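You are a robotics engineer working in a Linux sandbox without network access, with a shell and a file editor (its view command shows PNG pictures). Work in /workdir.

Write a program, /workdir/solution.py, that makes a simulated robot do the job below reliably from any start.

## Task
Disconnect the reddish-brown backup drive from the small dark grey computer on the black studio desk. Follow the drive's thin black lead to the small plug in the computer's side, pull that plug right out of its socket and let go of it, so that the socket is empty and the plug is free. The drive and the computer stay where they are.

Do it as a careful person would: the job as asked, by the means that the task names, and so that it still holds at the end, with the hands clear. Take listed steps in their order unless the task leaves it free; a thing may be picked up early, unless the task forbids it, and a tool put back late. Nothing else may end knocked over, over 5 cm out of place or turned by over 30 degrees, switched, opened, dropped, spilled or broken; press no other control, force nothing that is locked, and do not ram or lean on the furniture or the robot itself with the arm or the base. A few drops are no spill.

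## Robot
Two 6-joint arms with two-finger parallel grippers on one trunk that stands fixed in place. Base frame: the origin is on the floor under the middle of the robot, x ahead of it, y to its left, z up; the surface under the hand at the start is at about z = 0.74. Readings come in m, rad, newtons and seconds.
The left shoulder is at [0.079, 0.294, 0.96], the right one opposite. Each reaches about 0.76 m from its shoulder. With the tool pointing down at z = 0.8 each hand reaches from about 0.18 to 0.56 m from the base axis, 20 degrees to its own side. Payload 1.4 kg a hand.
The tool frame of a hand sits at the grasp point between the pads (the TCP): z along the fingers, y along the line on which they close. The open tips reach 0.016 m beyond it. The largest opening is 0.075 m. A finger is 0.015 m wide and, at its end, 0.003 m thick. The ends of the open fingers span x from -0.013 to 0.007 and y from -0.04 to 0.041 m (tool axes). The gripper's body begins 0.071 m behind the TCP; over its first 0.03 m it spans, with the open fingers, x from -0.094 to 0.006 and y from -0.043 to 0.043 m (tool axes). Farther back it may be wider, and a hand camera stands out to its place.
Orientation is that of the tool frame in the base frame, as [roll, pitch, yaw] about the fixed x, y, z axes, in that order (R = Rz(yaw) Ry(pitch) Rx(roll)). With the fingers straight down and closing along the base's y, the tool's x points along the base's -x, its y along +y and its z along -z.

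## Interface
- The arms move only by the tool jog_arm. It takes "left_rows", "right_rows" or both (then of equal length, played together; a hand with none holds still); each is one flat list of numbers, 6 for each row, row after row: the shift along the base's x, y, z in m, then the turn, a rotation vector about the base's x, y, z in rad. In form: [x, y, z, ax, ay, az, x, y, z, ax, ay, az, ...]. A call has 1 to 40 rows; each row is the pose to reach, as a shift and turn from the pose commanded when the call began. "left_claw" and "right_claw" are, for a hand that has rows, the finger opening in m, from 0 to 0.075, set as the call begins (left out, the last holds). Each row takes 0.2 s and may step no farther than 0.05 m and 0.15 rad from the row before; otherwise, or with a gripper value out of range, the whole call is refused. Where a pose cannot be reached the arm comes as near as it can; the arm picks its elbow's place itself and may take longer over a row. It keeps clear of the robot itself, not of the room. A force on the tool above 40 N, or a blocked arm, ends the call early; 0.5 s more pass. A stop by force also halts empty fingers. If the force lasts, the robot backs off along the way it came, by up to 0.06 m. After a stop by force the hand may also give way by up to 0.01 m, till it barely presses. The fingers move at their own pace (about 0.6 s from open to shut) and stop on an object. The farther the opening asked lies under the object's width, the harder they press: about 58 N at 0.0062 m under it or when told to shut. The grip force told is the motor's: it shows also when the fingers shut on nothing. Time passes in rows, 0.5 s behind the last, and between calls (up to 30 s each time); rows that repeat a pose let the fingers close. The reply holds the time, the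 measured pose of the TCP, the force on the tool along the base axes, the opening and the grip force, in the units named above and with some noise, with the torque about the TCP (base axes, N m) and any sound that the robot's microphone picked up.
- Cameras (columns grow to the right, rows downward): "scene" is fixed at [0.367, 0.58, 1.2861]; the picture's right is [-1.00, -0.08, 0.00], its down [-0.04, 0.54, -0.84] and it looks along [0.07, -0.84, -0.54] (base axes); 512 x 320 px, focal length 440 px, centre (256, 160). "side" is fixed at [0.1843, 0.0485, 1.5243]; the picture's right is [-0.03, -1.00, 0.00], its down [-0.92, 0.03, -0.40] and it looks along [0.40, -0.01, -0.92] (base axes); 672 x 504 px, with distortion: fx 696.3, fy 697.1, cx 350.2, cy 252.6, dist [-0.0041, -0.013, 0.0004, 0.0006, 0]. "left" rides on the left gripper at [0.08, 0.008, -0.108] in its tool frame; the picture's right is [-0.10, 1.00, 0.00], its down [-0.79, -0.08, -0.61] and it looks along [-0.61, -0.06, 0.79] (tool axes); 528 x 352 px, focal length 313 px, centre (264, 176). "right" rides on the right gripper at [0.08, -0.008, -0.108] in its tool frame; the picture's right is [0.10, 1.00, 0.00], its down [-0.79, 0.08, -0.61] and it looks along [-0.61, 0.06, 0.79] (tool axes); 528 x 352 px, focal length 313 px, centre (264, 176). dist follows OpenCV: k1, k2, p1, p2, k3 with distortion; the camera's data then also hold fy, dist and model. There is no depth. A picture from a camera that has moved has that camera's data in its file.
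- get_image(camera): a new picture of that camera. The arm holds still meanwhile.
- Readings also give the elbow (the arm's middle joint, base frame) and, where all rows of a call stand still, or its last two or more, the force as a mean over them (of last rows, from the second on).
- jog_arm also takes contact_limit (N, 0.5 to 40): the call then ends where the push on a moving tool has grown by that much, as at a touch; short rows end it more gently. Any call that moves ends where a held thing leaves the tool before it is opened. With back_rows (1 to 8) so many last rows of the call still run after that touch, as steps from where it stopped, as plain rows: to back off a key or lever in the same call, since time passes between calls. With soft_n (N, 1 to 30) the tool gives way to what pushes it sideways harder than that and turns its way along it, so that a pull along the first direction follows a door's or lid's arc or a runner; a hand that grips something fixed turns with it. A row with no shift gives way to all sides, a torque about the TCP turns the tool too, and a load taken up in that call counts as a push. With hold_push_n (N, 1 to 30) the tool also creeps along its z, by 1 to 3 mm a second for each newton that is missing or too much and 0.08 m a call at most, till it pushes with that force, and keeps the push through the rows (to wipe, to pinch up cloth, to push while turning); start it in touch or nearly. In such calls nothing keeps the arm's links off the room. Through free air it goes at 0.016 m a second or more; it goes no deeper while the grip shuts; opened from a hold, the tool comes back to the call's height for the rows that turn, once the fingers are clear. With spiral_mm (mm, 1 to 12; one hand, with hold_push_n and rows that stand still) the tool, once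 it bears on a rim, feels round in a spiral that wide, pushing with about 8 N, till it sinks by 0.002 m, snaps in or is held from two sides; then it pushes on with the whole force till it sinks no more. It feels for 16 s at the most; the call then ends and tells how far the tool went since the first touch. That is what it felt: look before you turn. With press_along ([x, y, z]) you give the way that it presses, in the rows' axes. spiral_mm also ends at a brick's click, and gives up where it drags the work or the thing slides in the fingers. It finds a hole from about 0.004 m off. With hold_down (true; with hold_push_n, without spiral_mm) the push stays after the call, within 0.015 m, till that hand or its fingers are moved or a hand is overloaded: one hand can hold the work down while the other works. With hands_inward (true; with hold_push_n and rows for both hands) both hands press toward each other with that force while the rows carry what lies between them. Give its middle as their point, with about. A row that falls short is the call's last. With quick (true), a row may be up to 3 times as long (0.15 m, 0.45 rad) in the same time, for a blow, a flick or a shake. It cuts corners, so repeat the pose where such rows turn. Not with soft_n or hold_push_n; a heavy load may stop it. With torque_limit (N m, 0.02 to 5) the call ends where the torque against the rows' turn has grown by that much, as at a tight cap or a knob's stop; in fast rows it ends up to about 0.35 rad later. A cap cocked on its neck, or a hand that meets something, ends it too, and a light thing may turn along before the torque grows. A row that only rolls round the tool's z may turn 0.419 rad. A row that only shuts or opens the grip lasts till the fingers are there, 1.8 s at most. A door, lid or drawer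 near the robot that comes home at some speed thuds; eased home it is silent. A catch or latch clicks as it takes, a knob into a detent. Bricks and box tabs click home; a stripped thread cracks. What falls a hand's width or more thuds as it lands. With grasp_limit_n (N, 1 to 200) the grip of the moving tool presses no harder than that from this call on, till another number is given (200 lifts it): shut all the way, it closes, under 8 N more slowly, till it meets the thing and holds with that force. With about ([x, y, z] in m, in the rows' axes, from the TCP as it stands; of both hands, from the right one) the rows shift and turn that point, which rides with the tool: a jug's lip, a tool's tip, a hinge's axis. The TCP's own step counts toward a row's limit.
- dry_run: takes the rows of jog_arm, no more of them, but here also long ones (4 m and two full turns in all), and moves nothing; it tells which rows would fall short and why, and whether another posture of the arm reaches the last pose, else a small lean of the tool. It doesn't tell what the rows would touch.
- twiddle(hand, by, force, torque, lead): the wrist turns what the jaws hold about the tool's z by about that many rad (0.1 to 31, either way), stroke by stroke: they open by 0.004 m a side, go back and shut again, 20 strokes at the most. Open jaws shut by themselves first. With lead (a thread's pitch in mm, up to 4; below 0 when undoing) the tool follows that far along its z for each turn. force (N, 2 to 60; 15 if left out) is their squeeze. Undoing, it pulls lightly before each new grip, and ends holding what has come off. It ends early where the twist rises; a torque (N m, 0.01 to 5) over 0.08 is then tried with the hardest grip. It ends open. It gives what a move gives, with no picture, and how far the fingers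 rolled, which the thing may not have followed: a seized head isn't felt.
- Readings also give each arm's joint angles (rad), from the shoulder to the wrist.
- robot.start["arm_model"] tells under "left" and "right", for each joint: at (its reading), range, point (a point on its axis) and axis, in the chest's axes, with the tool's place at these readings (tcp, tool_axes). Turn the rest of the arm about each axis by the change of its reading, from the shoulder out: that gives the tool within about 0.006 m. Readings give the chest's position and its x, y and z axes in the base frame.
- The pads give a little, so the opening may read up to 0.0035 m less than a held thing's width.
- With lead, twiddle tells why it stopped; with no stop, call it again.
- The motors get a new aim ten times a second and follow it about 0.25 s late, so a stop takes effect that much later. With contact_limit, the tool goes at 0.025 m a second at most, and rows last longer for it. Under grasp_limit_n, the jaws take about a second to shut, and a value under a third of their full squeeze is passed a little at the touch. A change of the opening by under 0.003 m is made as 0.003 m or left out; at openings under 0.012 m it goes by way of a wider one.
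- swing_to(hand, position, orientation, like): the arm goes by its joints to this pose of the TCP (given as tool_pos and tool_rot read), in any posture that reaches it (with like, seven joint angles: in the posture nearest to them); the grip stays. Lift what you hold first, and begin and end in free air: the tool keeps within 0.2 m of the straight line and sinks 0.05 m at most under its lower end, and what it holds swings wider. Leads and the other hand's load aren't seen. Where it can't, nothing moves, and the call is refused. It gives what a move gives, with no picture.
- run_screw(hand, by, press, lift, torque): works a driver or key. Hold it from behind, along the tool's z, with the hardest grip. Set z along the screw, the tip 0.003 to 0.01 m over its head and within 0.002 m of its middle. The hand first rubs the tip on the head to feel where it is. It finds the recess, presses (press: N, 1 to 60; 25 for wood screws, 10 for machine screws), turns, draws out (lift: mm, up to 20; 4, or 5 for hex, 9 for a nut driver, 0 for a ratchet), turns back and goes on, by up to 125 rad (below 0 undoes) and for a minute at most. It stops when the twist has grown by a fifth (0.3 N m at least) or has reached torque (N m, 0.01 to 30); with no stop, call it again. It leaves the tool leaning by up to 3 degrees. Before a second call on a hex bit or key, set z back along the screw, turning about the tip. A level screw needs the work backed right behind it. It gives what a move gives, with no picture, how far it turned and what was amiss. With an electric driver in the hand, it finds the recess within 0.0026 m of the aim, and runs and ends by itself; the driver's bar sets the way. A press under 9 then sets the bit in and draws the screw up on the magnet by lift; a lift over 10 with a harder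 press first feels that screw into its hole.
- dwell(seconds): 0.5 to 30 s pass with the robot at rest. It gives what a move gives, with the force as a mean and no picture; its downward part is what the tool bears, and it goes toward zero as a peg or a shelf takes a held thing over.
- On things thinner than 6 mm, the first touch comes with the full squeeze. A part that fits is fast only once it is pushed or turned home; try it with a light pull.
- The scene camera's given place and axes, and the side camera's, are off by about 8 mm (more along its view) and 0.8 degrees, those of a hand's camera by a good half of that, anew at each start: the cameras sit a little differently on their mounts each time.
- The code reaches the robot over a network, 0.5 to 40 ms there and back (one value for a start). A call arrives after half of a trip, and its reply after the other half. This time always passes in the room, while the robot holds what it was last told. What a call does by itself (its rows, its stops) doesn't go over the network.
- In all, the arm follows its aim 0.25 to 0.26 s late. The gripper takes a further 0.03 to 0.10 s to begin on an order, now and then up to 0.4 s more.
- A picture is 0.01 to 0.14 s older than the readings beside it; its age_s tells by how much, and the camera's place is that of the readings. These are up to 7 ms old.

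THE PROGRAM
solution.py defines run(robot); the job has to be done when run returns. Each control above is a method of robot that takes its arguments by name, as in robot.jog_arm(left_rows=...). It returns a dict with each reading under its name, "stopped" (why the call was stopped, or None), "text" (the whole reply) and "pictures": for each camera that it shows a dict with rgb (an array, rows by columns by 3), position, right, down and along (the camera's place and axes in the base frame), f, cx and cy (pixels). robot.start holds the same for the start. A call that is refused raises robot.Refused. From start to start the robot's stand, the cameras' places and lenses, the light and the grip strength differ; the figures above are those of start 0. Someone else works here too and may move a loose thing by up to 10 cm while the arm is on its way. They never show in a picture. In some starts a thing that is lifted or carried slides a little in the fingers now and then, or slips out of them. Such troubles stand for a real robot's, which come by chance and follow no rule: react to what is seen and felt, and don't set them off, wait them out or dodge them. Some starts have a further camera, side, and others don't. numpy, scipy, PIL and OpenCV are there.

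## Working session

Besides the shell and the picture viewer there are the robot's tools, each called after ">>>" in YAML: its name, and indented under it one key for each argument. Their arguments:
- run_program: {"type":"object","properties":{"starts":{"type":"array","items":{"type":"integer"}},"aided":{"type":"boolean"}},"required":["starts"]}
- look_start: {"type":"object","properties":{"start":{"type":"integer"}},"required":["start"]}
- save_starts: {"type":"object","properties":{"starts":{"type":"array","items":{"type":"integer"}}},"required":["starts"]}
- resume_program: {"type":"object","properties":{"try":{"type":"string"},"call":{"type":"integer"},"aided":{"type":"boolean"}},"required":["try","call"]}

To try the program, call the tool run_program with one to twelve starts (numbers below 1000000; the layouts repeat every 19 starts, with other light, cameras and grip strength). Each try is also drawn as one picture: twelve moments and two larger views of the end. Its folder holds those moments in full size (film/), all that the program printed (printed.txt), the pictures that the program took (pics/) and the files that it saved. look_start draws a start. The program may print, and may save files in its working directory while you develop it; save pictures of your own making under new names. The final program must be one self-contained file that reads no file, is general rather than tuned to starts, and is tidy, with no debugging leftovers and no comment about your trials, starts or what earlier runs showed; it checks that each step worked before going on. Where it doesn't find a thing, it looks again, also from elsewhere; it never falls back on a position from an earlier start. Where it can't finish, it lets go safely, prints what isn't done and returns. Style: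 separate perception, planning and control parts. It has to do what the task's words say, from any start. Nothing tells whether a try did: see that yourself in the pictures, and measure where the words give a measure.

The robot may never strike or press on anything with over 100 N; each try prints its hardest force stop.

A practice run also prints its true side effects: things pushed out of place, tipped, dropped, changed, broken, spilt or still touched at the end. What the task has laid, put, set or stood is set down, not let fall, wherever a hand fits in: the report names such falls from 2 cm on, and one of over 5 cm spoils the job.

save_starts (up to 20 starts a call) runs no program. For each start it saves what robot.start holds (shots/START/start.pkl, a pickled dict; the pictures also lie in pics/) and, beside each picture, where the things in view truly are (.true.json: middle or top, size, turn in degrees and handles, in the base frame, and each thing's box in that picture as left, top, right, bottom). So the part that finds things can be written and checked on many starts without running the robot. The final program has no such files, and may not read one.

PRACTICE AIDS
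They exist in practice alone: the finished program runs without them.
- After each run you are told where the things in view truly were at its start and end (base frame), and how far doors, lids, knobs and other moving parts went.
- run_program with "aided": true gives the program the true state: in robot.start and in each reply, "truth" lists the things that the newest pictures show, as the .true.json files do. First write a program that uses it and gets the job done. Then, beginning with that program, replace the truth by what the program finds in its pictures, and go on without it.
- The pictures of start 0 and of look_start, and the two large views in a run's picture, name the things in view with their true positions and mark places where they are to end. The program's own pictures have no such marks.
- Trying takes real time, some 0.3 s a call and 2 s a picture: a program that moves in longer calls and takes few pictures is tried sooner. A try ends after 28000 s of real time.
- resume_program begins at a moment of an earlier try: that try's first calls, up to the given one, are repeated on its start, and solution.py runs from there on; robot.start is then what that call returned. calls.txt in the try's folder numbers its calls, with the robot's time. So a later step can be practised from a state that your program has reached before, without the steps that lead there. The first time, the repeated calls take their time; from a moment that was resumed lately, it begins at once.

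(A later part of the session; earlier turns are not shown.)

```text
truly, at the start (base frame, m): backup drive plug middle [0.535, -0.018, 0.79], turned 81.0 degrees; typing key comma middle [0.346, 0.106, 0.753], slid to -0.0 (shut 0.0, open 0.002); typing key m middle [0.346, 0.128, 0.753], slid to -0.0 (shut 0.0, open 0.002); typing key full stop middle [0.346, 0.085, 0.753], slid to -0.0 (shut 0.0, open 0.002); typing key n middle [0.346, 0.149, 0.753], slid to -0.0 (shut 0.0, open 0.002); typing key k middle [0.366, 0.112, 0.753], slid to -0.0 (shut 0.0, open 0.002); space bar middle [0.325, 0.16, 0.753], slid to -0.0 (shut 0.0, open 0.003); typing key l middle [0.366, 0.091, 0.753], slid to -0.0 (shut 0.0, open 0.002); typing key j middle [0.366, 0.134, 0.753], slid to -0.0 (shut 0.0, open 0.002); typing key solidus middle [0.346, 0.063, 0.753], slid to -0.0 (shut 0.0, open 0.002); typing key semicolon middle [0.366, 0.069, 0.753], slid to -0.0 (shut 0.0, open 0.002); typing key h middle [0.366, 0.155, 0.753], slid to -0.0 (shut 0.0, open 0.002); typing key b middle [0.346, 0.171, 0.753], slid to -0.0 (shut 0.0, open 0.002); typing key i middle [0.386, 0.118, 0.753], slid to -0.0 (shut 0.0, open 0.002); typing key o middle [0.386, 0.097, 0.753], slid to -0.0 (shut 0.0, open 0.002); typing key u middle [0.386, 0.14, 0.753], slid to -0.0 (shut 0.0, open 0.002)
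truly, at the end (base frame, m): backup drive plug middle [0.576, -0.007, 0.748], turned 156.0 degrees; space bar middle [0.325, 0.16, 0.753], slid to -0.0 (shut 0.0, open 0.003); typing key c middle [0.346, 0.214, 0.753], slid to -0.0 (shut 0.0, open 0.002); typing key v middle [0.346, 0.192, 0.753], slid to -0.0 (shut 0.0, open 0.002); typing key x middle [0.346, 0.235, 0.753], slid to -0.0 (shut 0.0, open 0.002); typing key b middle [0.346, 0.171, 0.753], slid to -0.0 (shut 0.0, open 0.002); typing key z middle [0.346, 0.257, 0.753], slid to -0.0 (shut 0.0, open 0.002); typing key d middle [0.366, 0.22, 0.753], slid to -0.0 (shut 0.0, open 0.002); typing key f middle [0.366, 0.198, 0.753], slid to -0.0 (shut 0.0, open 0.002); typing key n middle [0.346, 0.149, 0.753], slid to -0.0 (shut 0.0, open 0.002); typing key s middle [0.366, 0.241, 0.753], slid to -0.0 (shut 0.0, open 0.002); typing key g middle [0.366, 0.177, 0.753], slid to -0.0 (shut 0.0, open 0.002); typing key a middle [0.366, 0.263, 0.753], slid to -0.0 (shut 0.0, open 0.002); typing key h middle [0.366, 0.155, 0.753], slid to -0.0 (shut 0.0, open 0.002); typing key m middle [0.346, 0.128, 0.753], slid to -0.0 (shut 0.0, open 0.002); typing key r middle [0.386, 0.204, 0.753], slid to -0.0 (shut 0.0, open 0.002)
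truly, parts that move: typing key comma slides from 0 (shut) to 2 (open) mm: -0 at the start, -0 to -0 on the way, -0 at the end; typing key m slides from 0 (shut) to 2 (open) mm: -0 at the start, -0 to -0 on the way, -0 at the end; typing key full stop slides from 0 (shut) to 2 (open) mm: -0 at the start, -0 to -0 on the way, -0 at the end; typing key n slides from 0 (shut) to 2 (open) mm: -0 at the start, -0 to -0 on the way, -0 at the end; typing key k slides from 0 (shut) to 2 (open) mm: -0 at the start, -0 to -0 on the way, -0 at the end; space bar slides from 0 (shut) to 3 (open) mm: -0 at the start, -0 to -0 on the way, -0 at the end; typing key l slides from 0 (shut) to 2 (open) mm: -0 at the start, -0 to -0 on the way, -0 at the end; typing key j slides from 0 (shut) to 2 (open) mm: -0 at the start, -0 to -0 on the way, -0 at the end
The socket is empty and the plug is free.

start 407: the program ran to its end; ended at 79 s after 48 calls; force stops 0; side effects: none; picture: runs/030_start407/film.png
truly, at the start (base frame, m): backup drive plug middle [0.485, -0.018, 0.79], turned 81.0 degrees; typing key k middle [0.316, 0.112, 0.753], slid to -0.0 (shut 0.0, open 0.002); typing key l middle [0.316, 0.091, 0.753], slid to -0.0 (shut 0.0, open 0.002); typing key comma middle [0.296, 0.106, 0.753], slid to -0.0 (shut 0.0, open 0.002); typing key o middle [0.336, 0.097, 0.753], slid to -0.0 (shut 0.0, open 0.002); typing key full stop middle [0.296, 0.085, 0.753], slid to -0.0 (shut 0.0, open 0.002); typing key i middle [0.336, 0.118, 0.753], slid to -0.0 (shut 0.0, open 0.002); typing key m middle [0.296, 0.128, 0.753], slid to -0.0 (shut 0.0, open 0.002); typing key j middle [0.316, 0.134, 0.753], slid to -0.0 (shut 0.0, open 0.002); typing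 key semicolon middle [0.316, 0.069, 0.753], slid to -0.0 (shut 0.0, open 0.002); typing key p middle [0.336, 0.075, 0.753], slid to -0.0 (shut 0.0, open 0.002); typing key nine middle [0.356, 0.103, 0.753], slid to -0.0 (shut 0.0, open 0.002); typing key u middle [0.336, 0.14, 0.753], slid to -0.0 (shut 0.0, open 0.002); typing key solidus middle [0.296, 0.063, 0.753], slid to -0.0 (shut 0.0, open 0.002); typing key eight middle [0.356, 0.124, 0.753], slid to -0.0 (shut 0.0, open 0.002); typing key zero middle [0.356, 0.081, 0.753], slid to -0.0 (shut 0.0, open 0.002)
truly, at the end (base frame, m): backup drive plug middle [0.527, -0.004, 0.748], turned 150.0 degrees; typing key c middle [0.296, 0.214, 0.753], slid to -0.0 (shut 0.0, open 0.002); typing key v middle [0.296, 0.192, 0.753], slid to -0.0 (shut 0.0, open 0.002); typing key x middle [0.296, 0.235, 0.753], slid to -0.0 (shut 0.0, open 0.002); typing key b middle [0.296, 0.171, 0.753], slid to -0.0 (shut 0.0, open 0.002); typing key f middle [0.316, 0.198, 0.753], slid to -0.0 (shut 0.0, open 0.002); typing key d middle [0.316, 0.22, 0.753], slid to -0.0 (shut 0.0, open 0.002); space bar middle [0.275, 0.16, 0.753], slid to -0.0 (shut 0.0, open 0.003); typing key g middle [0.316, 0.177, 0.753], slid to -0.0 (shut 0.0, open 0.002); typing key s middle [0.316, 0.241, 0.753], slid to -0.0 (shut 0.0, open 0.002); typing key z middle [0.296, 0.257, 0.753], slid to -0.0 (shut 0.0, open 0.002); typing key n middle [0.296, 0.149, 0.753], slid to -0.0 (shut 0.0, open 0.002); typing key r middle [0.336, 0.204, 0.753], slid to -0.0 (shut 0.0, open 0.002); typing key h middle [0.316, 0.155, 0.753], slid to -0.0 (shut 0.0, open 0.002); typing key e middle [0.336, 0.226, 0.753], slid to -0.0 (shut 0.0, open 0.002); typing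 key t middle [0.336, 0.183, 0.753], slid to -0.0 (shut 0.0, open 0.002)
truly, parts that move: typing key k slides from 0 (shut) to 2 (open) mm: -0 at the start, -0 to -0 on the way, -0 at the end; typing key l slides from 0 (shut) to 2 (open) mm: -0 at the start, -0 to -0 on the way, -0 at the end; typing key comma slides from 0 (shut) to 2 (open) mm: -0 at the start, -0 to -0 on the way, -0 at the end; typing key o slides from 0 (shut) to 2 (open) mm: -0 at the start, -0 to -0 on the way, -0 at the end; typing key full stop slides from 0 (shut) to 2 (open) mm: -0 at the start, -0 to -0 on the way, -0 at the end; typing key i slides from 0 (shut) to 2 (open) mm: -0 at the start, -0 to -0 on the way, -0 at the end; typing key m slides from 0 (shut) to 2 (open) mm: -0 at the start, -0 to -0 on the way, -0 at the end; typing key j slides from 0 (shut) to 2 (open) mm: -0 at the start, -0 to -0 on the way, -0 at the end
The socket is empty and the plug is free.

start 408: the program ran to its end; ended at 70 s after 46 calls; force stops 0; side effects: none; picture: runs/030_start408/film.png
truly, at the start (base frame, m): backup drive plug middle [0.535, 0.032, 0.79], turned 81.0 degrees; typing key solidus middle [0.346, 0.113, 0.753], slid to -0.0 (shut 0.0, open 0.002); typing key full stop middle [0.346, 0.135, 0.753], slid to -0.0 (shut 0.0, open 0.002); lock key middle [0.4, 0.005, 0.753], slid to -0.0 (shut 0.0, open 0.003); typing key comma middle [0.346, 0.156, 0.753], slid to -0.0 (shut 0.0, open 0.002); typing key semicolon middle [0.366, 0.119, 0.753], slid to -0.0 (shut 0.0, open 0.002); typing key l middle [0.366, 0.141, 0.753], slid to -0.0 (shut 0.0, open 0.002); typing key m middle [0.346, 0.178, 0.753], slid to -0.0 (shut 0.0, open 0.002); typing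 key k middle [0.366, 0.162, 0.753], slid to -0.0 (shut 0.0, open 0.002); typing key p middle [0.386, 0.125, 0.753], slid to -0.0 (shut 0.0, open 0.002); typing key left square bracket middle [0.386, 0.104, 0.753], slid to -0.0 (shut 0.0, open 0.002); typing key o middle [0.386, 0.147, 0.753], slid to -0.0 (shut 0.0, open 0.002); typing key j middle [0.366, 0.184, 0.753], slid to -0.0 (shut 0.0, open 0.002); enter key middle [0.357, 0.05, 0.753], slid to -0.0 (shut 0.0, open 0.003); typing key n middle [0.346, 0.199, 0.753], slid to -0.0 (shut 0.0, open 0.002); typing key right square bracket middle [0.386, 0.082, 0.753], slid to -0.0 (shut 0.0, open 0.002)
truly, at the end (base frame, m): backup drive plug middle [0.585, 0.051, 0.748], turned 147.0 degrees; space bar middle [0.325, 0.21, 0.753], slid to -0.0 (shut 0.0, open 0.003); typing key n middle [0.346, 0.199, 0.753], slid to -0.0 (shut 0.0, open 0.002); typing key b middle [0.346, 0.221, 0.753], slid to -0.0 (shut 0.0, open 0.002); typing key m middle [0.346, 0.178, 0.753], slid to -0.0 (shut 0.0, open 0.002); typing key v middle [0.346, 0.242, 0.753], slid to -0.0 (shut 0.0, open 0.002); typing key comma middle [0.346, 0.156, 0.753], slid to -0.0 (shut 0.0, open 0.002); typing key c middle [0.346, 0.264, 0.753], slid to -0.0 (shut 0.0, open 0.002); typing key h middle [0.366, 0.205, 0.753], slid to -0.0 (shut 0.0, open 0.002); typing key g middle [0.366, 0.227, 0.753], slid to -0.0 (shut 0.0, open 0.002); typing key j middle [0.366, 0.184, 0.753], slid to -0.0 (shut 0.0, open 0.002); typing key full stop middle [0.346, 0.135, 0.753], slid to -0.0 (shut 0.0, open 0.002); typing key f middle [0.366, 0.248, 0.753], slid to -0.0 (shut 0.0, open 0.002); typing key k middle [0.366, 0.162, 0.753], slid to -0.0 (shut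 0.0, open 0.002); typing key x middle [0.346, 0.285, 0.753], slid to -0.0 (shut 0.0, open 0.002); typing key d middle [0.366, 0.27, 0.753], slid to -0.0 (shut 0.0, open 0.002)
truly, parts that move: typing key solidus slides from 0 (shut) to 2 (open) mm: -0 at the start, -0 to -0 on the way, -0 at the end; typing key full stop slides from 0 (shut) to 2 (open) mm: -0 at the start, -0 to -0 on the way, -0 at the end; lock key slides from 0 (shut) to 3 (open) mm: -0 at the start, -0 to -0 on the way, -0 at the end; typing key comma slides from 0 (shut) to 2 (open) mm: -0 at the start, -0 to -0 on the way, -0 at the end; typing key semicolon slides from 0 (shut) to 2 (open) mm: -0 at the start, -0 to -0 on the way, -0 at the end; typing key l slides from 0 (shut) to 2 (open) mm: -0 at the start, -0 to -0 on the way, -0 at the end; typing key m slides from 0 (shut) to 2 (open) mm: -0 at the start, -0 to -0 on the way, -0 at the end; typing key k slides from 0 (shut) to 2 (open) mm: -0 at the start, -0 to -0 on the way, -0 at the end
The socket is empty and the plug is free.

start 409: the program ran to its end; ended at 63 s after 39 calls; force stops 0; side effects: none; picture: runs/030_start409/film.png
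truly, at the start (base frame, m): backup drive plug middle [0.535, -0.018, 0.79], turned 81.0 degrees; lock key middle [0.4, -0.045, 0.753], slid to -0.0 (shut 0.0, open 0.003); backup start button middle [0.576, -0.22, 0.889], slid to -0.0 (shut 0.0, open 0.003); enter key middle [0.357, 0.0, 0.753], slid to -0.0 (shut 0.0, open 0.003); trackpad middle [0.368, -0.275, 0.744], turned -93.0 degrees; computer middle [0.57, -0.15, 0.797], turned -90.0 degrees; backup drive middle [0.61, -0.17, 0.912], turned -90.0 degrees; typing key right square bracket middle [0.386, 0.032, 0.753], slid to -0.0 (shut 0.0, open 0.002); typing key equals sign middle [0.406, 0.038, 0.753], slid to -0.0 (shut 0.0, open 0.002); typing key left square bracket middle [0.386, 0.054, 0.753], slid to -0.0 (shut 0.0, open 0.002); typing key hyphen-minus middle [0.406, 0.06, 0.753], slid to -0.0 (shut 0.0, open 0.002); typing key solidus middle [0.346, 0.063, 0.753], slid to -0.0 (shut 0.0, open 0.002); typing key full stop middle [0.346, 0.085, 0.753], slid to -0.0 (shut 0.0, open 0.002); typing key comma middle [0.346, 0.106, 0.753], slid to -0.0 (shut 0.0, open 0.002); backup drive lead middle [0.584, -0.004, 0.827]; typing key semicolon middle [0.366, 0.069, 0.753], slid to -0.0 (shut 0.0, open 0.002)
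truly, at the end (base frame, m): backup drive plug middle [0.578, -0.002, 0.748], turned 150.0 degrees; space bar middle [0.325, 0.16, 0.753], slid to -0.0 (shut 0.0, open 0.003); typing key c middle [0.346, 0.214, 0.753], slid to -0.0 (shut 0.0, open 0.002); typing key v middle [0.346, 0.192, 0.753], slid to -0.0 (shut 0.0, open 0.002); typing key x middle [0.346, 0.235, 0.753], slid to -0.0 (shut 0.0, open 0.002); typing key b middle [0.346, 0.171, 0.753], slid to -0.0 (shut 0.0, open 0.002); typing key z middle [0.346, 0.257, 0.753], slid to -0.0 (shut 0.0, open 0.002); typing key n middle [0.346, 0.149, 0.753], slid to -0.0 (shut 0.0, open 0.002); typing key f middle [0.366, 0.198, 0.753], slid to -0.0 (shut 0.0, open 0.002); typing key d middle [0.366, 0.22, 0.753], slid to -0.0 (shut 0.0, open 0.002); typing key g middle [0.366, 0.177, 0.753], slid to -0.0 (shut 0.0, open 0.002); typing key s middle [0.366, 0.241, 0.753], slid to -0.0 (shut 0.0, open 0.002); typing key h middle [0.366, 0.155, 0.753], slid to -0.0 (shut 0.0, open 0.002); typing key m middle [0.346, 0.128, 0.753], slid to -0.0 (shut 0.0, open 0.002); typing key a middle [0.366, 0.263, 0.753], slid to -0.0 (shut 0.0, open 0.002); typing key r middle [0.386, 0.204, 0.753], slid to -0.0 (shut 0.0, open 0.002)
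truly, parts that move: lock key slides from 0 (shut) to 3 (open) mm: -0 at the start, -0 to -0 on the way, -0 at the end; backup start button slides from 0 (shut) to 3 (open) mm: -0 at the start, -0 to -0 on the way, -0 at the end; enter key slides from 0 (shut) to 3 (open) mm: -0 at the start, -0 to -0 on the way, -0 at the end; typing key right square bracket slides from 0 (shut) to 2 (open) mm: -0 at the start, -0 to -0 on the way, -0 at the end; typing key equals sign slides from 0 (shut) to 2 (open) mm: -0 at the start, -0 to -0 on the way, -0 at the end; typing key left square bracket slides from 0 (shut) to 2 (open) mm: -0 at the start, -0 to -0 on the way, -0 at the end; typing key hyphen-minus slides from 0 (shut) to 2 (open) mm: -0 at the start, -0 to -0 on the way, -0 at the end; typing key solidus slides from 0 (shut) to 2 (open) mm: -0 at the start, -0 to -0 on the way, -0 at the end
The socket is empty and the plug is free.

start 410: the program ran to its end; ended at 64 s after 38 calls; force stops 0; side effects: none; picture: runs/030_start410/film.png
truly, at the start (base frame, m): backup drive plug middle [0.485, -0.018, 0.79], turned 81.0 degrees; backup start button middle [0.526, -0.22, 0.889], slid to -0.0 (shut 0.0, open 0.003); trackpad middle [0.318, -0.275, 0.744], turned -93.0 degrees; computer middle [0.52, -0.15, 0.797], turned -90.0 degrees; lock key middle [0.35, -0.045, 0.753], slid to -0.0 (shut 0.0, open 0.003); backup drive middle [0.56, -0.17, 0.912], turned -90.0 degrees; enter key middle [0.307, 0.0, 0.753], slid to -0.0 (shut 0.0, open 0.003); typing key comma middle [0.296, 0.106, 0.753], slid to -0.0 (shut 0.0, open 0.002); typing key m middle [0.296, 0.128, 0.753], slid to -0.0 (shut 0.0, open 0.002); typing key full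 stop middle [0.296, 0.085, 0.753], slid to -0.0 (shut 0.0, open 0.002); space bar middle [0.275, 0.16, 0.753], slid to -0.0 (shut 0.0, open 0.003); typing key n middle [0.296, 0.149, 0.753], slid to -0.0 (shut 0.0, open 0.002); typing key right square bracket middle [0.336, 0.032, 0.753], slid to -0.0 (shut 0.0, open 0.002); typing key solidus middle [0.296, 0.063, 0.753], slid to -0.0 (shut 0.0, open 0.002); typing key k middle [0.316, 0.112, 0.753], slid to -0.0 (shut 0.0, open 0.002); typing key l middle [0.316, 0.091, 0.753], slid to -0.0 (shut 0.0, open 0.002)
truly, at the end (base frame, m): backup drive plug middle [0.52, -0.001, 0.747], turned 148.0 degrees; typing key c middle [0.296, 0.214, 0.753], slid to -0.0 (shut 0.0, open 0.002); typing key v middle [0.296, 0.192, 0.753], slid to -0.0 (shut 0.0, open 0.002); typing key x middle [0.296, 0.235, 0.753], slid to -0.0 (shut 0.0, open 0.002); typing key d middle [0.316, 0.22, 0.753], slid to -0.0 (shut 0.0, open 0.002); typing key f middle [0.316, 0.198, 0.753], slid to -0.0 (shut 0.0, open 0.002); typing key b middle [0.296, 0.171, 0.753], slid to -0.0 (shut 0.0, open 0.002); typing key z middle [0.296, 0.257, 0.753], slid to -0.0 (shut 0.0, open 0.002); space bar middle [0.275, 0.16, 0.753], slid to -0.0 (shut 0.0, open 0.003); typing key s middle [0.316, 0.241, 0.753], slid to -0.0 (shut 0.0, open 0.002); typing key g middle [0.316, 0.177, 0.753], slid to -0.0 (shut 0.0, open 0.002); typing key r middle [0.336, 0.204, 0.753], slid to -0.0 (shut 0.0, open 0.002); typing key n middle [0.296, 0.149, 0.753], slid to -0.0 (shut 0.0, open 0.002); typing key a middle [0.316, 0.263, 0.753], slid to -0.0 (shut 0.0, open 0.002); typing key t middle [0.336, 0.183, 0.753], slid to -0.0 (shut 0.0, open 0.002); typing key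 h middle [0.316, 0.155, 0.753], slid to -0.0 (shut 0.0, open 0.002)
truly, parts that move: backup start button slides from 0 (shut) to 3 (open) mm: -0 at the start, -0 to -0 on the way, -0 at the end; lock key slides from 0 (shut) to 3 (open) mm: -0 at the start, -0 to -0 on the way, -0 at the end; enter key slides from 0 (shut) to 3 (open) mm: -0 at the start, -0 to -0 on the way, -0 at the end; typing key comma slides from 0 (shut) to 2 (open) mm: -0 at the start, -0 to -0 on the way, -0 at the end; typing key m slides from 0 (shut) to 2 (open) mm: -0 at the start, -0 to -0 on the way, -0 at the end; typing key full stop slides from 0 (shut) to 2 (open) mm: -0 at the start, -0 to -0 on the way, -0 at the end; space bar slides from 0 (shut) to 3 (open) mm: -0 at the start, -0 to -0 on the way, -0 at the end; typing key n slides from 0 (shut) to 2 (open) mm: -0 at the start, -0 to -0 on the way, -0 at the end
The socket is empty and the plug is free.

start 411: the program ran to its end; ended at 64 s after 39 calls; force stops 0; side effects: none; picture: runs/030_start411/film.png
truly, at the start (base frame, m): backup drive plug middle [0.535, -0.018, 0.79], turned 81.0 degrees; lock key middle [0.4, -0.045, 0.753], slid to -0.0 (shut 0.0, open 0.003); space bar middle [0.325, 0.16, 0.753], slid to -0.0 (shut 0.0, open 0.003); typing key m middle [0.346, 0.128, 0.753], slid to -0.0 (shut 0.0, open 0.002); typing key n middle [0.346, 0.149, 0.753], slid to -0.0 (shut 0.0, open 0.002); typing key comma middle [0.346, 0.106, 0.753], slid to -0.0 (shut 0.0, open 0.002); typing key b middle [0.346, 0.171, 0.753], slid to -0.0 (shut 0.0, open 0.002); typing key j middle [0.366, 0.134, 0.753], slid to -0.0 (shut 0.0, open 0.002); typing key full stop middle [0.346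, 0.085, 0.753], slid to -0.0 (shut 0.0, open 0.002); enter key middle [0.357, 0.0, 0.753], slid to -0.0 (shut 0.0, open 0.003); typing key k middle [0.366, 0.112, 0.753], slid to -0.0 (shut 0.0, open 0.002); typing key h middle [0.366, 0.155, 0.753], slid to -0.0 (shut 0.0, open 0.002); typing key l middle [0.366, 0.091, 0.753], slid to -0.0 (shut 0.0, open 0.002); typing key v middle [0.346, 0.192, 0.753], slid to -0.0 (shut 0.0, open 0.002); typing key g middle [0.366, 0.177, 0.753], slid to -0.0 (shut 0.0, open 0.002); typing key solidus middle [0.346, 0.063, 0.753], slid to -0.0 (shut 0.0, open 0.002)
truly, at the end (base frame, m): backup drive plug middle [0.578, -0.003, 0.748], turned 153.0 degrees; typing key c middle [0.346, 0.214, 0.753], slid to -0.0 (shut 0.0, open 0.002); space bar middle [0.325, 0.16, 0.753], slid to -0.0 (shut 0.0, open 0.003); typing key v middle [0.346, 0.192, 0.753], slid to -0.0 (shut 0.0, open 0.002); typing key x middle [0.346, 0.235, 0.753], slid to -0.0 (shut 0.0, open 0.002); typing key b middle [0.346, 0.171, 0.753], slid to -0.0 (shut 0.0, open 0.002); typing key z middle [0.346, 0.257, 0.753], slid to -0.0 (shut 0.0, open 0.002); typing key d middle [0.366, 0.22, 0.753], slid to -0.0 (shut 0.0, open 0.002); typing key f middle [0.366, 0.198, 0.753], slid to -0.0 (shut 0.0, open 0.002); typing key n middle [0.346, 0.149, 0.753], slid to -0.0 (shut 0.0, open 0.002); typing key s middle [0.366, 0.241, 0.753], slid to -0.0 (shut 0.0, open 0.002); typing key g middle [0.366, 0.177, 0.753], slid to -0.0 (shut 0.0, open 0.002); typing key a middle [0.366, 0.263, 0.753], slid to -0.0 (shut 0.0, open 0.002); typing key h middle [0.366, 0.155, 0.753], slid to -0.0 (shut 0.0, open 0.002); typing key m middle [0.346, 0.128, 0.753], slid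 to -0.0 (shut 0.0, open 0.002); typing key r middle [0.386, 0.204, 0.753], slid to -0.0 (shut 0.0, open 0.002)
truly, parts that move: lock key slides from 0 (shut) to 3 (open) mm: -0 at the start, -0 to -0 on the way, -0 at the end; space bar slides from 0 (shut) to 3 (open) mm: -0 at the start, -0 to -0 on the way, -0 at the end; typing key m slides from 0 (shut) to 2 (open) mm: -0 at the start, -0 to -0 on the way, -0 at the end; typing key n slides from 0 (shut) to 2 (open) mm: -0 at the start, -0 to -0 on the way, -0 at the end; typing key comma slides from 0 (shut) to 2 (open) mm: -0 at the start, -0 to -0 on the way, -0 at the end; typing key b slides from 0 (shut) to 2 (open) mm: -0 at the start, -0 to -0 on the way, -0 at the end; typing key j slides from 0 (shut) to 2 (open) mm: -0 at the start, -0 to -0 on the way, -0 at the end; typing key full stop slides from 0 (shut) to 2 (open) mm: -0 at the start, -0 to -0 on the way, -0 at the end
The socket is empty and the plug is free.
```

View /workdir/runs/030_start407/film.png

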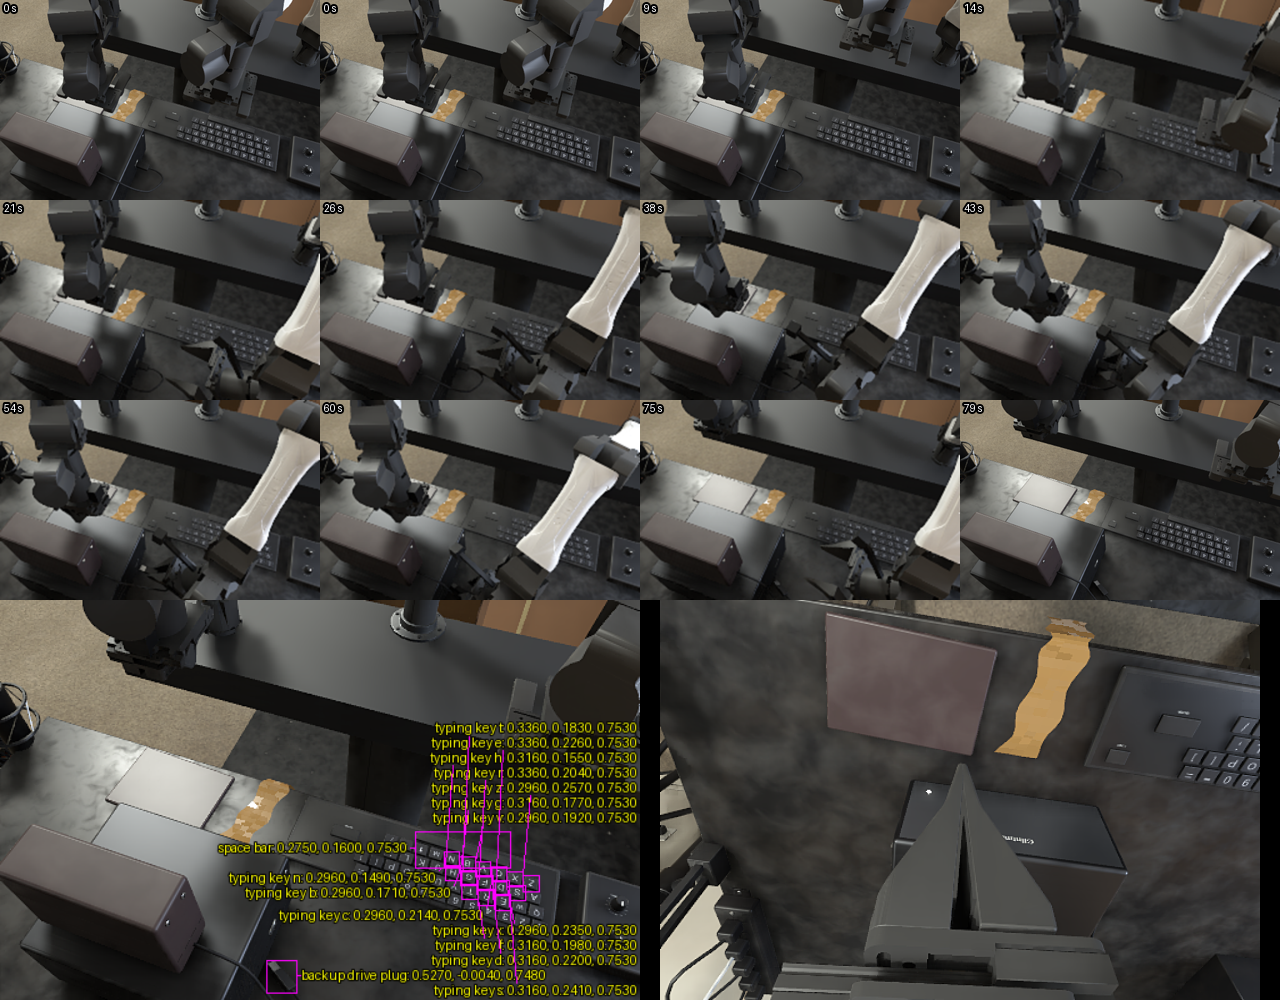

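```bash
cd /workdir; ls runs/030_start407 runs/030_start407/film runs/030_start407/pics; cut -c1-150 runs/030_start407/calls.txt; cat dev/mont.py
```

```text
runs/030_start407:
calls.txt
film
film.png
pics
printed.txt
solution.py

runs/030_start407/film:
00_0s.png
01_0s.png
02_9s.png
03_14s.png
04_21s.png
05_26s.png
06_38s.png
07_43s.png
08_54s.png
09_60s.png
10_75s.png
11_79s.png

runs/030_start407/pics:
000_left.json
000_left.png
000_right.json
000_right.png
000_scene.json
000_scene.png
000_side.json
000_side.png
001_scene.json
001_scene.png
002_side.json
002_side.png
004_scene.json
004_scene.png
005_side.json
005_side.png
007_scene.json
007_scene.png
008_side.json
008_side.png
011_scene.json
011_scene.png
012_side.json
012_side.png
016_left.json
016_left.png
020_left.json
020_left.png
023_left.json
023_left.png
037_left.json
037_left.png
047_left.json
047_left.png
056_left.json
056_left.png
1 0.1 s get_image
2 0.1 s get_image
3 4.9 s jog_arm
4 4.9 s get_image
5 4.9 s get_image
6 9.1 s jog_arm
7 9.2 s get_image
8 9.2 s get_image
9 14.2 s jog_arm
10 14.2 s get_image
11 14.3 s get_image
12 20.9 s jog_arm
13 21.8 s jog_arm
14 21.8 s get_image
15 24.3 s jog_arm
16 26.2 s jog_arm
17 26.3 s get_image
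18 28.4 s jog_arm
19 29.3 s jog_arm
20 29.4 s get_image
21 32.0 s jog_arm
22 35.6 s jog_arm
23 37.9 s jog_arm
24 38.9 s jog_arm
25 39.8 s jog_arm
26 40.7 s jog_arm
27 41.7 s jog_arm
28 43.0 s jog_arm
29 43.9 s jog_arm
30 44.9 s jog_arm
31 44.9 s get_image
32 47.3 s jog_arm
33 48.4 s jog_arm
34 49.5 s jog_arm
35 50.7 s jog_arm
36 51.8 s jog_arm
37 53.0 s jog_arm
38 54.1 s jog_arm
39 54.1 s get_image
40 58.7 s jog_arm
41 60.4 s jog_arm
42 62.3 s jog_arm
43 65.8 s jog_arm
44 67.8 s jog_arm
45 70.4 s jog_arm
46 70.4 s get_image
47 74.7 s jog_arm
48 78.7 s jog_arm
import sys,cv2,numpy as np
def mont(files,out,cols=3,g=0.6,k=1.0):
    ims=[]
    for f in files:
        a=cv2.imread(f) if isinstance(f,str) else f
        a=(255*(a/255.)**g).astype(np.uint8)
        s=min(528*k/a.shape[1],352*k/a.shape[0]); a=cv2.resize(a,None,fx=s,fy=s,interpolation=cv2.INTER_CUBIC)
        im=np.zeros((int(352*k),int(528*k),3),np.uint8); im[:a.shape[0],:a.shape[1]]=a[:im.shape[0],:im.shape[1]]
        if isinstance(f,str): cv2.putText(im,'/'.join(f.split('/')[-3::2]),(3,12),0,0.4,(0,255,255),1)
        ims.append(im)
    while len(ims)%cols: ims.append(ims[0]*0)
    cv2.imwrite(out,np.vstack([np.hstack(ims[i:i+cols]) for i in range(0,len(ims),cols)]))
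if __name__=='__main__':
    mont(sys.argv[3:],'dev/m.png',int(sys.argv[1]),k=float(sys.argv[2]))
```

```bash
cd /workdir && python3 dev/mont.py 4 0.75 $(for d in runs/030_start4*; do ls $d/pics/*_left.png | tail -1; done)
```

```text
(no output)
```

View /workdir/dev/m.png

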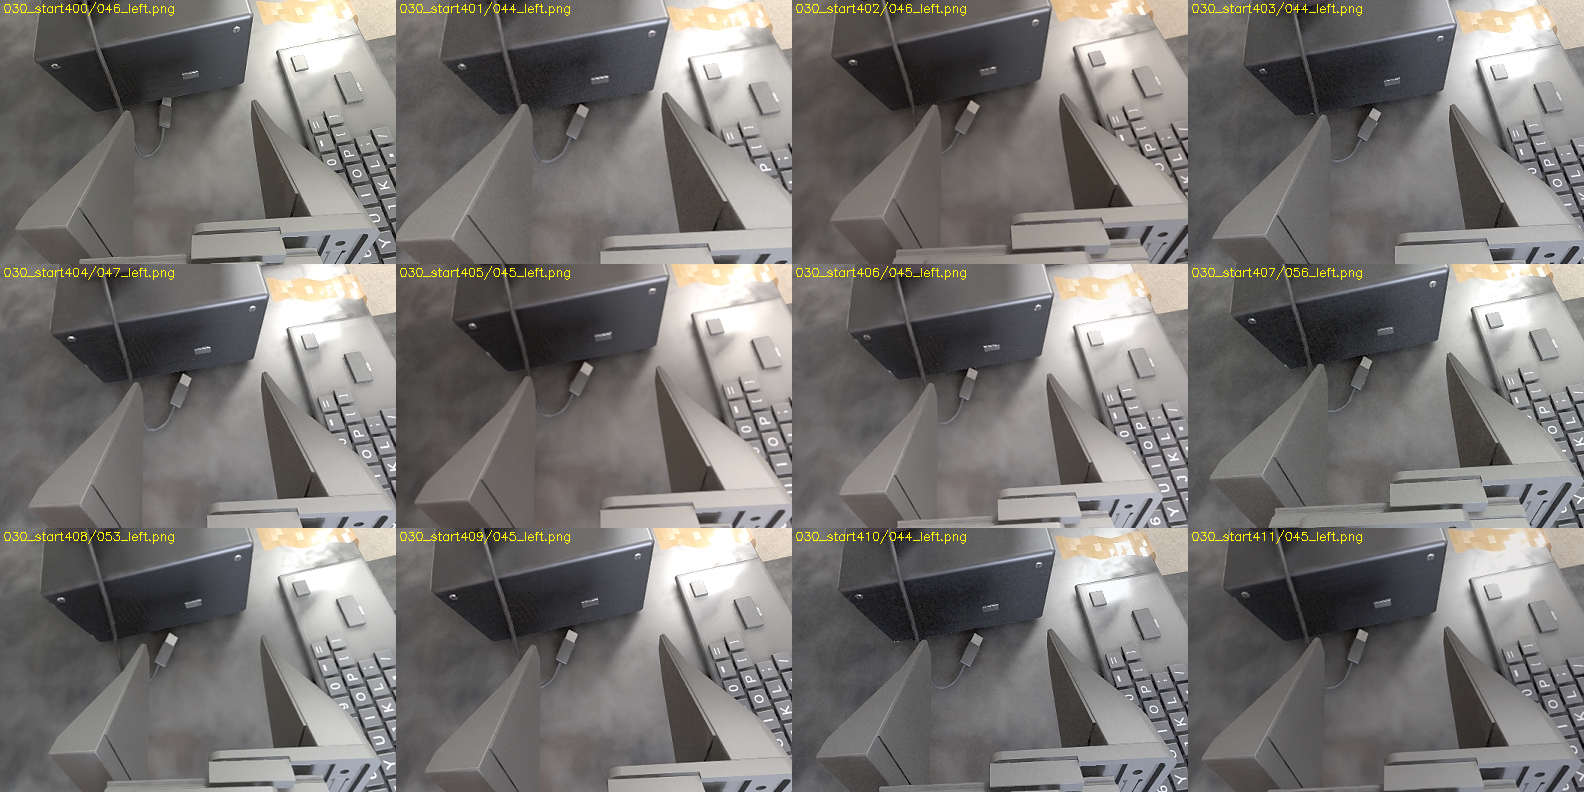

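>>> run_program:
  starts: [5120,7331,9042,12653,23864,34975,46186,57297,68408,79519,90630,101741]

```text
start 5120: the program ran to its end; ended at 73 s after 49 calls; force stops 0; side effects: none; picture: runs/031_start5120/film.png
truly, at the start (base frame, m): backup drive plug middle [0.535, 0.032, 0.79], turned 81.0 degrees; typing key m middle [0.346, 0.178, 0.753], slid to -0.0 (shut 0.0, open 0.002); typing key n middle [0.346, 0.199, 0.753], slid to -0.0 (shut 0.0, open 0.002); typing key j middle [0.366, 0.184, 0.753], slid to -0.0 (shut 0.0, open 0.002); typing key comma middle [0.346, 0.156, 0.753], slid to -0.0 (shut 0.0, open 0.002); typing key k middle [0.366, 0.162, 0.753], slid to -0.0 (shut 0.0, open 0.002); typing key h middle [0.366, 0.205, 0.753], slid to -0.0 (shut 0.0, open 0.002); space bar middle [0.325, 0.21, 0.753], slid to -0.0 (shut 0.0, open 0.003); typing key b middle [0.346, 0.221, 0.753], slid to -0.0 (shut 0.0, open 0.002); typing key u middle [0.386, 0.19, 0.753], slid to -0.0 (shut 0.0, open 0.002); typing key i middle [0.386, 0.168, 0.753], slid to -0.0 (shut 0.0, open 0.002); typing key l middle [0.366, 0.141, 0.753], slid to -0.0 (shut 0.0, open 0.002); typing key full stop middle [0.346, 0.135, 0.753], slid to -0.0 (shut 0.0, open 0.002); typing key g middle [0.366, 0.227, 0.753], slid to -0.0 (shut 0.0, open 0.002); typing key y middle [0.386, 0.211, 0.753], slid to -0.0 (shut 0.0, open 0.002); typing key o middle [0.386, 0.147, 0.753], slid to -0.0 (shut 0.0, open 0.002)
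truly, at the end (base frame, m): backup drive plug middle [0.581, 0.041, 0.748], turned 171.0 degrees; space bar middle [0.325, 0.21, 0.753], slid to -0.0 (shut 0.0, open 0.003); typing key n middle [0.346, 0.199, 0.753], slid to -0.0 (shut 0.0, open 0.002); typing key b middle [0.346, 0.221, 0.753], slid to -0.0 (shut 0.0, open 0.002); typing key m middle [0.346, 0.178, 0.753], slid to -0.0 (shut 0.0, open 0.002); typing key comma middle [0.346, 0.156, 0.753], slid to -0.0 (shut 0.0, open 0.002); typing key j middle [0.366, 0.184, 0.753], slid to -0.0 (shut 0.0, open 0.002); typing key full stop middle [0.346, 0.135, 0.753], slid to -0.0 (shut 0.0, open 0.002); typing key k middle [0.366, 0.162, 0.753], slid to -0.0 (shut 0.0, open 0.002); typing key l middle [0.366, 0.141, 0.753], slid to -0.0 (shut 0.0, open 0.002); typing key u middle [0.386, 0.19, 0.753], slid to -0.0 (shut 0.0, open 0.002); typing key solidus middle [0.346, 0.113, 0.753], slid to -0.0 (shut 0.0, open 0.002); trackpad middle [0.368, -0.225, 0.744], turned -93.0 degrees; computer keyboard middle [0.365, 0.16, 0.745], turned -90.0 degrees; typing key i middle [0.386, 0.168, 0.753], slid to -0.0 (shut 0.0, open 0.002); typing key semicolon middle [0.366, 0.119, 0.753], slid to -0.0 (shut 0.0, open 0.002)
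truly, parts that move: typing key m slides from 0 (shut) to 2 (open) mm: -0 at the start, -0 to -0 on the way, -0 at the end; typing key n slides from 0 (shut) to 2 (open) mm: -0 at the start, -0 to -0 on the way, -0 at the end; typing key j slides from 0 (shut) to 2 (open) mm: -0 at the start, -0 to -0 on the way, -0 at the end; typing key comma slides from 0 (shut) to 2 (open) mm: -0 at the start, -0 to -0 on the way, -0 at the end; typing key k slides from 0 (shut) to 2 (open) mm: -0 at the start, -0 to -0 on the way, -0 at the end; typing key h slides from 0 (shut) to 2 (open) mm: -0 at the start, -0 to -0 on the way, -0 at the end; space bar slides from 0 (shut) to 3 (open) mm: -0 at the start, -0 to -0 on the way, -0 at the end; typing key b slides from 0 (shut) to 2 (open) mm: -0 at the start, -0 to -0 on the way, -0 at the end
The socket is empty and the plug is free.

start 7331: the program ran to its end; ended at 62 s after 36 calls; force stops 0; side effects: none; picture: runs/031_start7331/film.png
truly, at the start (base frame, m): backup drive plug middle [0.485, -0.018, 0.79], turned 81.0 degrees; typing key six middle [0.356, 0.167, 0.753], slid to -0.0 (shut 0.0, open 0.002); typing key seven middle [0.356, 0.146, 0.753], slid to -0.0 (shut 0.0, open 0.002); typing key y middle [0.336, 0.161, 0.753], slid to -0.0 (shut 0.0, open 0.002); typing key five middle [0.356, 0.189, 0.753], slid to -0.0 (shut 0.0, open 0.002); typing key u middle [0.336, 0.14, 0.753], slid to -0.0 (shut 0.0, open 0.002); typing key t middle [0.336, 0.183, 0.753], slid to -0.0 (shut 0.0, open 0.002); typing key eight middle [0.356, 0.124, 0.753], slid to -0.0 (shut 0.0, open 0.002); typing key h middle [0.316, 0.155, 0.753], slid to -0.0 (shut 0.0, open 0.002); typing key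 g middle [0.316, 0.177, 0.753], slid to -0.0 (shut 0.0, open 0.002); typing key i middle [0.336, 0.118, 0.753], slid to -0.0 (shut 0.0, open 0.002); typing key r middle [0.336, 0.204, 0.753], slid to -0.0 (shut 0.0, open 0.002); typing key four middle [0.356, 0.21, 0.753], slid to -0.0 (shut 0.0, open 0.002); typing key j middle [0.316, 0.134, 0.753], slid to -0.0 (shut 0.0, open 0.002); typing key nine middle [0.356, 0.103, 0.753], slid to -0.0 (shut 0.0, open 0.002); typing key f middle [0.316, 0.198, 0.753], slid to -0.0 (shut 0.0, open 0.002)
truly, at the end (base frame, m): backup drive plug middle [0.528, -0.002, 0.748], turned 149.0 degrees; typing key c middle [0.296, 0.214, 0.753], slid to -0.0 (shut 0.0, open 0.002); typing key v middle [0.296, 0.192, 0.753], slid to -0.0 (shut 0.0, open 0.002); typing key x middle [0.296, 0.235, 0.753], slid to -0.0 (shut 0.0, open 0.002); typing key b middle [0.296, 0.171, 0.753], slid to -0.0 (shut 0.0, open 0.002); typing key f middle [0.316, 0.198, 0.753], slid to -0.0 (shut 0.0, open 0.002); typing key d middle [0.316, 0.22, 0.753], slid to -0.0 (shut 0.0, open 0.002); space bar middle [0.275, 0.16, 0.753], slid to -0.0 (shut 0.0, open 0.003); typing key g middle [0.316, 0.177, 0.753], slid to -0.0 (shut 0.0, open 0.002); typing key z middle [0.296, 0.257, 0.753], slid to -0.0 (shut 0.0, open 0.002); typing key s middle [0.316, 0.241, 0.753], slid to -0.0 (shut 0.0, open 0.002); typing key n middle [0.296, 0.149, 0.753], slid to -0.0 (shut 0.0, open 0.002); typing key r middle [0.336, 0.204, 0.753], slid to -0.0 (shut 0.0, open 0.002); typing key e middle [0.336, 0.226, 0.753], slid to -0.0 (shut 0.0, open 0.002); typing key h middle [0.316, 0.155, 0.753], slid to -0.0 (shut 0.0, open 0.002); typing key t middle [0.336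, 0.183, 0.753], slid to -0.0 (shut 0.0, open 0.002)
truly, parts that move: typing key six slides from 0 (shut) to 2 (open) mm: -0 at the start, -0 to -0 on the way, -0 at the end; typing key seven slides from 0 (shut) to 2 (open) mm: -0 at the start, -0 to -0 on the way, -0 at the end; typing key y slides from 0 (shut) to 2 (open) mm: -0 at the start, -0 to -0 on the way, -0 at the end; typing key five slides from 0 (shut) to 2 (open) mm: -0 at the start, -0 to -0 on the way, -0 at the end; typing key u slides from 0 (shut) to 2 (open) mm: -0 at the start, -0 to -0 on the way, -0 at the end; typing key t slides from 0 (shut) to 2 (open) mm: -0 at the start, -0 to -0 on the way, -0 at the end; typing key eight slides from 0 (shut) to 2 (open) mm: -0 at the start, -0 to -0 on the way, -0 at the end; typing key h slides from 0 (shut) to 2 (open) mm: -0 at the start, -0 to -0 on the way, -0 at the end
The socket is empty and the plug is free.

start 9042: the program ran to its end; ended at 64 s after 39 calls; force stops 0; side effects: none; picture: runs/031_start9042/film.png
truly, at the start (base frame, m): backup drive plug middle [0.485, -0.018, 0.79], turned 81.0 degrees; backup start button middle [0.526, -0.22, 0.889], slid to -0.0 (shut 0.0, open 0.003); trackpad middle [0.318, -0.275, 0.744], turned -93.0 degrees; backup drive middle [0.56, -0.17, 0.912], turned -90.0 degrees; computer middle [0.52, -0.15, 0.797], turned -90.0 degrees; lock key middle [0.35, -0.045, 0.753], slid to -0.0 (shut 0.0, open 0.003); typing key n middle [0.296, 0.149, 0.753], slid to -0.0 (shut 0.0, open 0.002); typing key m middle [0.296, 0.128, 0.753], slid to -0.0 (shut 0.0, open 0.002); typing key j middle [0.316, 0.134, 0.753], slid to -0.0 (shut 0.0, open 0.002); typing key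 h middle [0.316, 0.155, 0.753], slid to -0.0 (shut 0.0, open 0.002); typing key b middle [0.296, 0.171, 0.753], slid to -0.0 (shut 0.0, open 0.002); space bar middle [0.275, 0.16, 0.753], slid to -0.0 (shut 0.0, open 0.003); typing key k middle [0.316, 0.112, 0.753], slid to -0.0 (shut 0.0, open 0.002); typing key u middle [0.336, 0.14, 0.753], slid to -0.0 (shut 0.0, open 0.002); typing key g middle [0.316, 0.177, 0.753], slid to -0.0 (shut 0.0, open 0.002); typing key comma middle [0.296, 0.106, 0.753], slid to -0.0 (shut 0.0, open 0.002)
truly, at the end (base frame, m): backup drive plug middle [0.526, -0.001, 0.748], turned 148.0 degrees; typing key c middle [0.296, 0.214, 0.753], slid to -0.0 (shut 0.0, open 0.002); typing key v middle [0.296, 0.192, 0.753], slid to -0.0 (shut 0.0, open 0.002); typing key x middle [0.296, 0.235, 0.753], slid to -0.0 (shut 0.0, open 0.002); typing key b middle [0.296, 0.171, 0.753], slid to -0.0 (shut 0.0, open 0.002); typing key f middle [0.316, 0.198, 0.753], slid to -0.0 (shut 0.0, open 0.002); typing key d middle [0.316, 0.22, 0.753], slid to -0.0 (shut 0.0, open 0.002); space bar middle [0.275, 0.16, 0.753], slid to -0.0 (shut 0.0, open 0.003); typing key z middle [0.296, 0.257, 0.753], slid to -0.0 (shut 0.0, open 0.002); typing key s middle [0.316, 0.241, 0.753], slid to -0.0 (shut 0.0, open 0.002); typing key n middle [0.296, 0.149, 0.753], slid to -0.0 (shut 0.0, open 0.002); typing key r middle [0.336, 0.204, 0.753], slid to -0.0 (shut 0.0, open 0.002); typing key e middle [0.336, 0.226, 0.753], slid to -0.0 (shut 0.0, open 0.002); typing key h middle [0.316, 0.155, 0.753], slid to -0.0 (shut 0.0, open 0.002); typing key t middle [0.336, 0.183, 0.753], slid to -0.0 (shut 0.0, open 0.002); typing key a middle [0.316, 0.263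, 0.753], slid to -0.0 (shut 0.0, open 0.002)
truly, parts that move: backup start button slides from 0 (shut) to 3 (open) mm: -0 at the start, -0 to -0 on the way, -0 at the end; lock key slides from 0 (shut) to 3 (open) mm: -0 at the start, -0 to -0 on the way, -0 at the end; typing key n slides from 0 (shut) to 2 (open) mm: -0 at the start, -0 to -0 on the way, -0 at the end; typing key m slides from 0 (shut) to 2 (open) mm: -0 at the start, -0 to -0 on the way, -0 at the end; typing key j slides from 0 (shut) to 2 (open) mm: -0 at the start, -0 to -0 on the way, -0 at the end; typing key h slides from 0 (shut) to 2 (open) mm: -0 at the start, -0 to -0 on the way, -0 at the end; typing key b slides from 0 (shut) to 2 (open) mm: -0 at the start, -0 to -0 on the way, -0 at the end; space bar slides from 0 (shut) to 3 (open) mm: -0 at the start, -0 to -0 on the way, -0 at the end
The socket is empty and the plug is free.

start 12653: the program ran to its end; ended at 63 s after 37 calls; force stops 0; side effects: none; picture: runs/031_start12653/film.png
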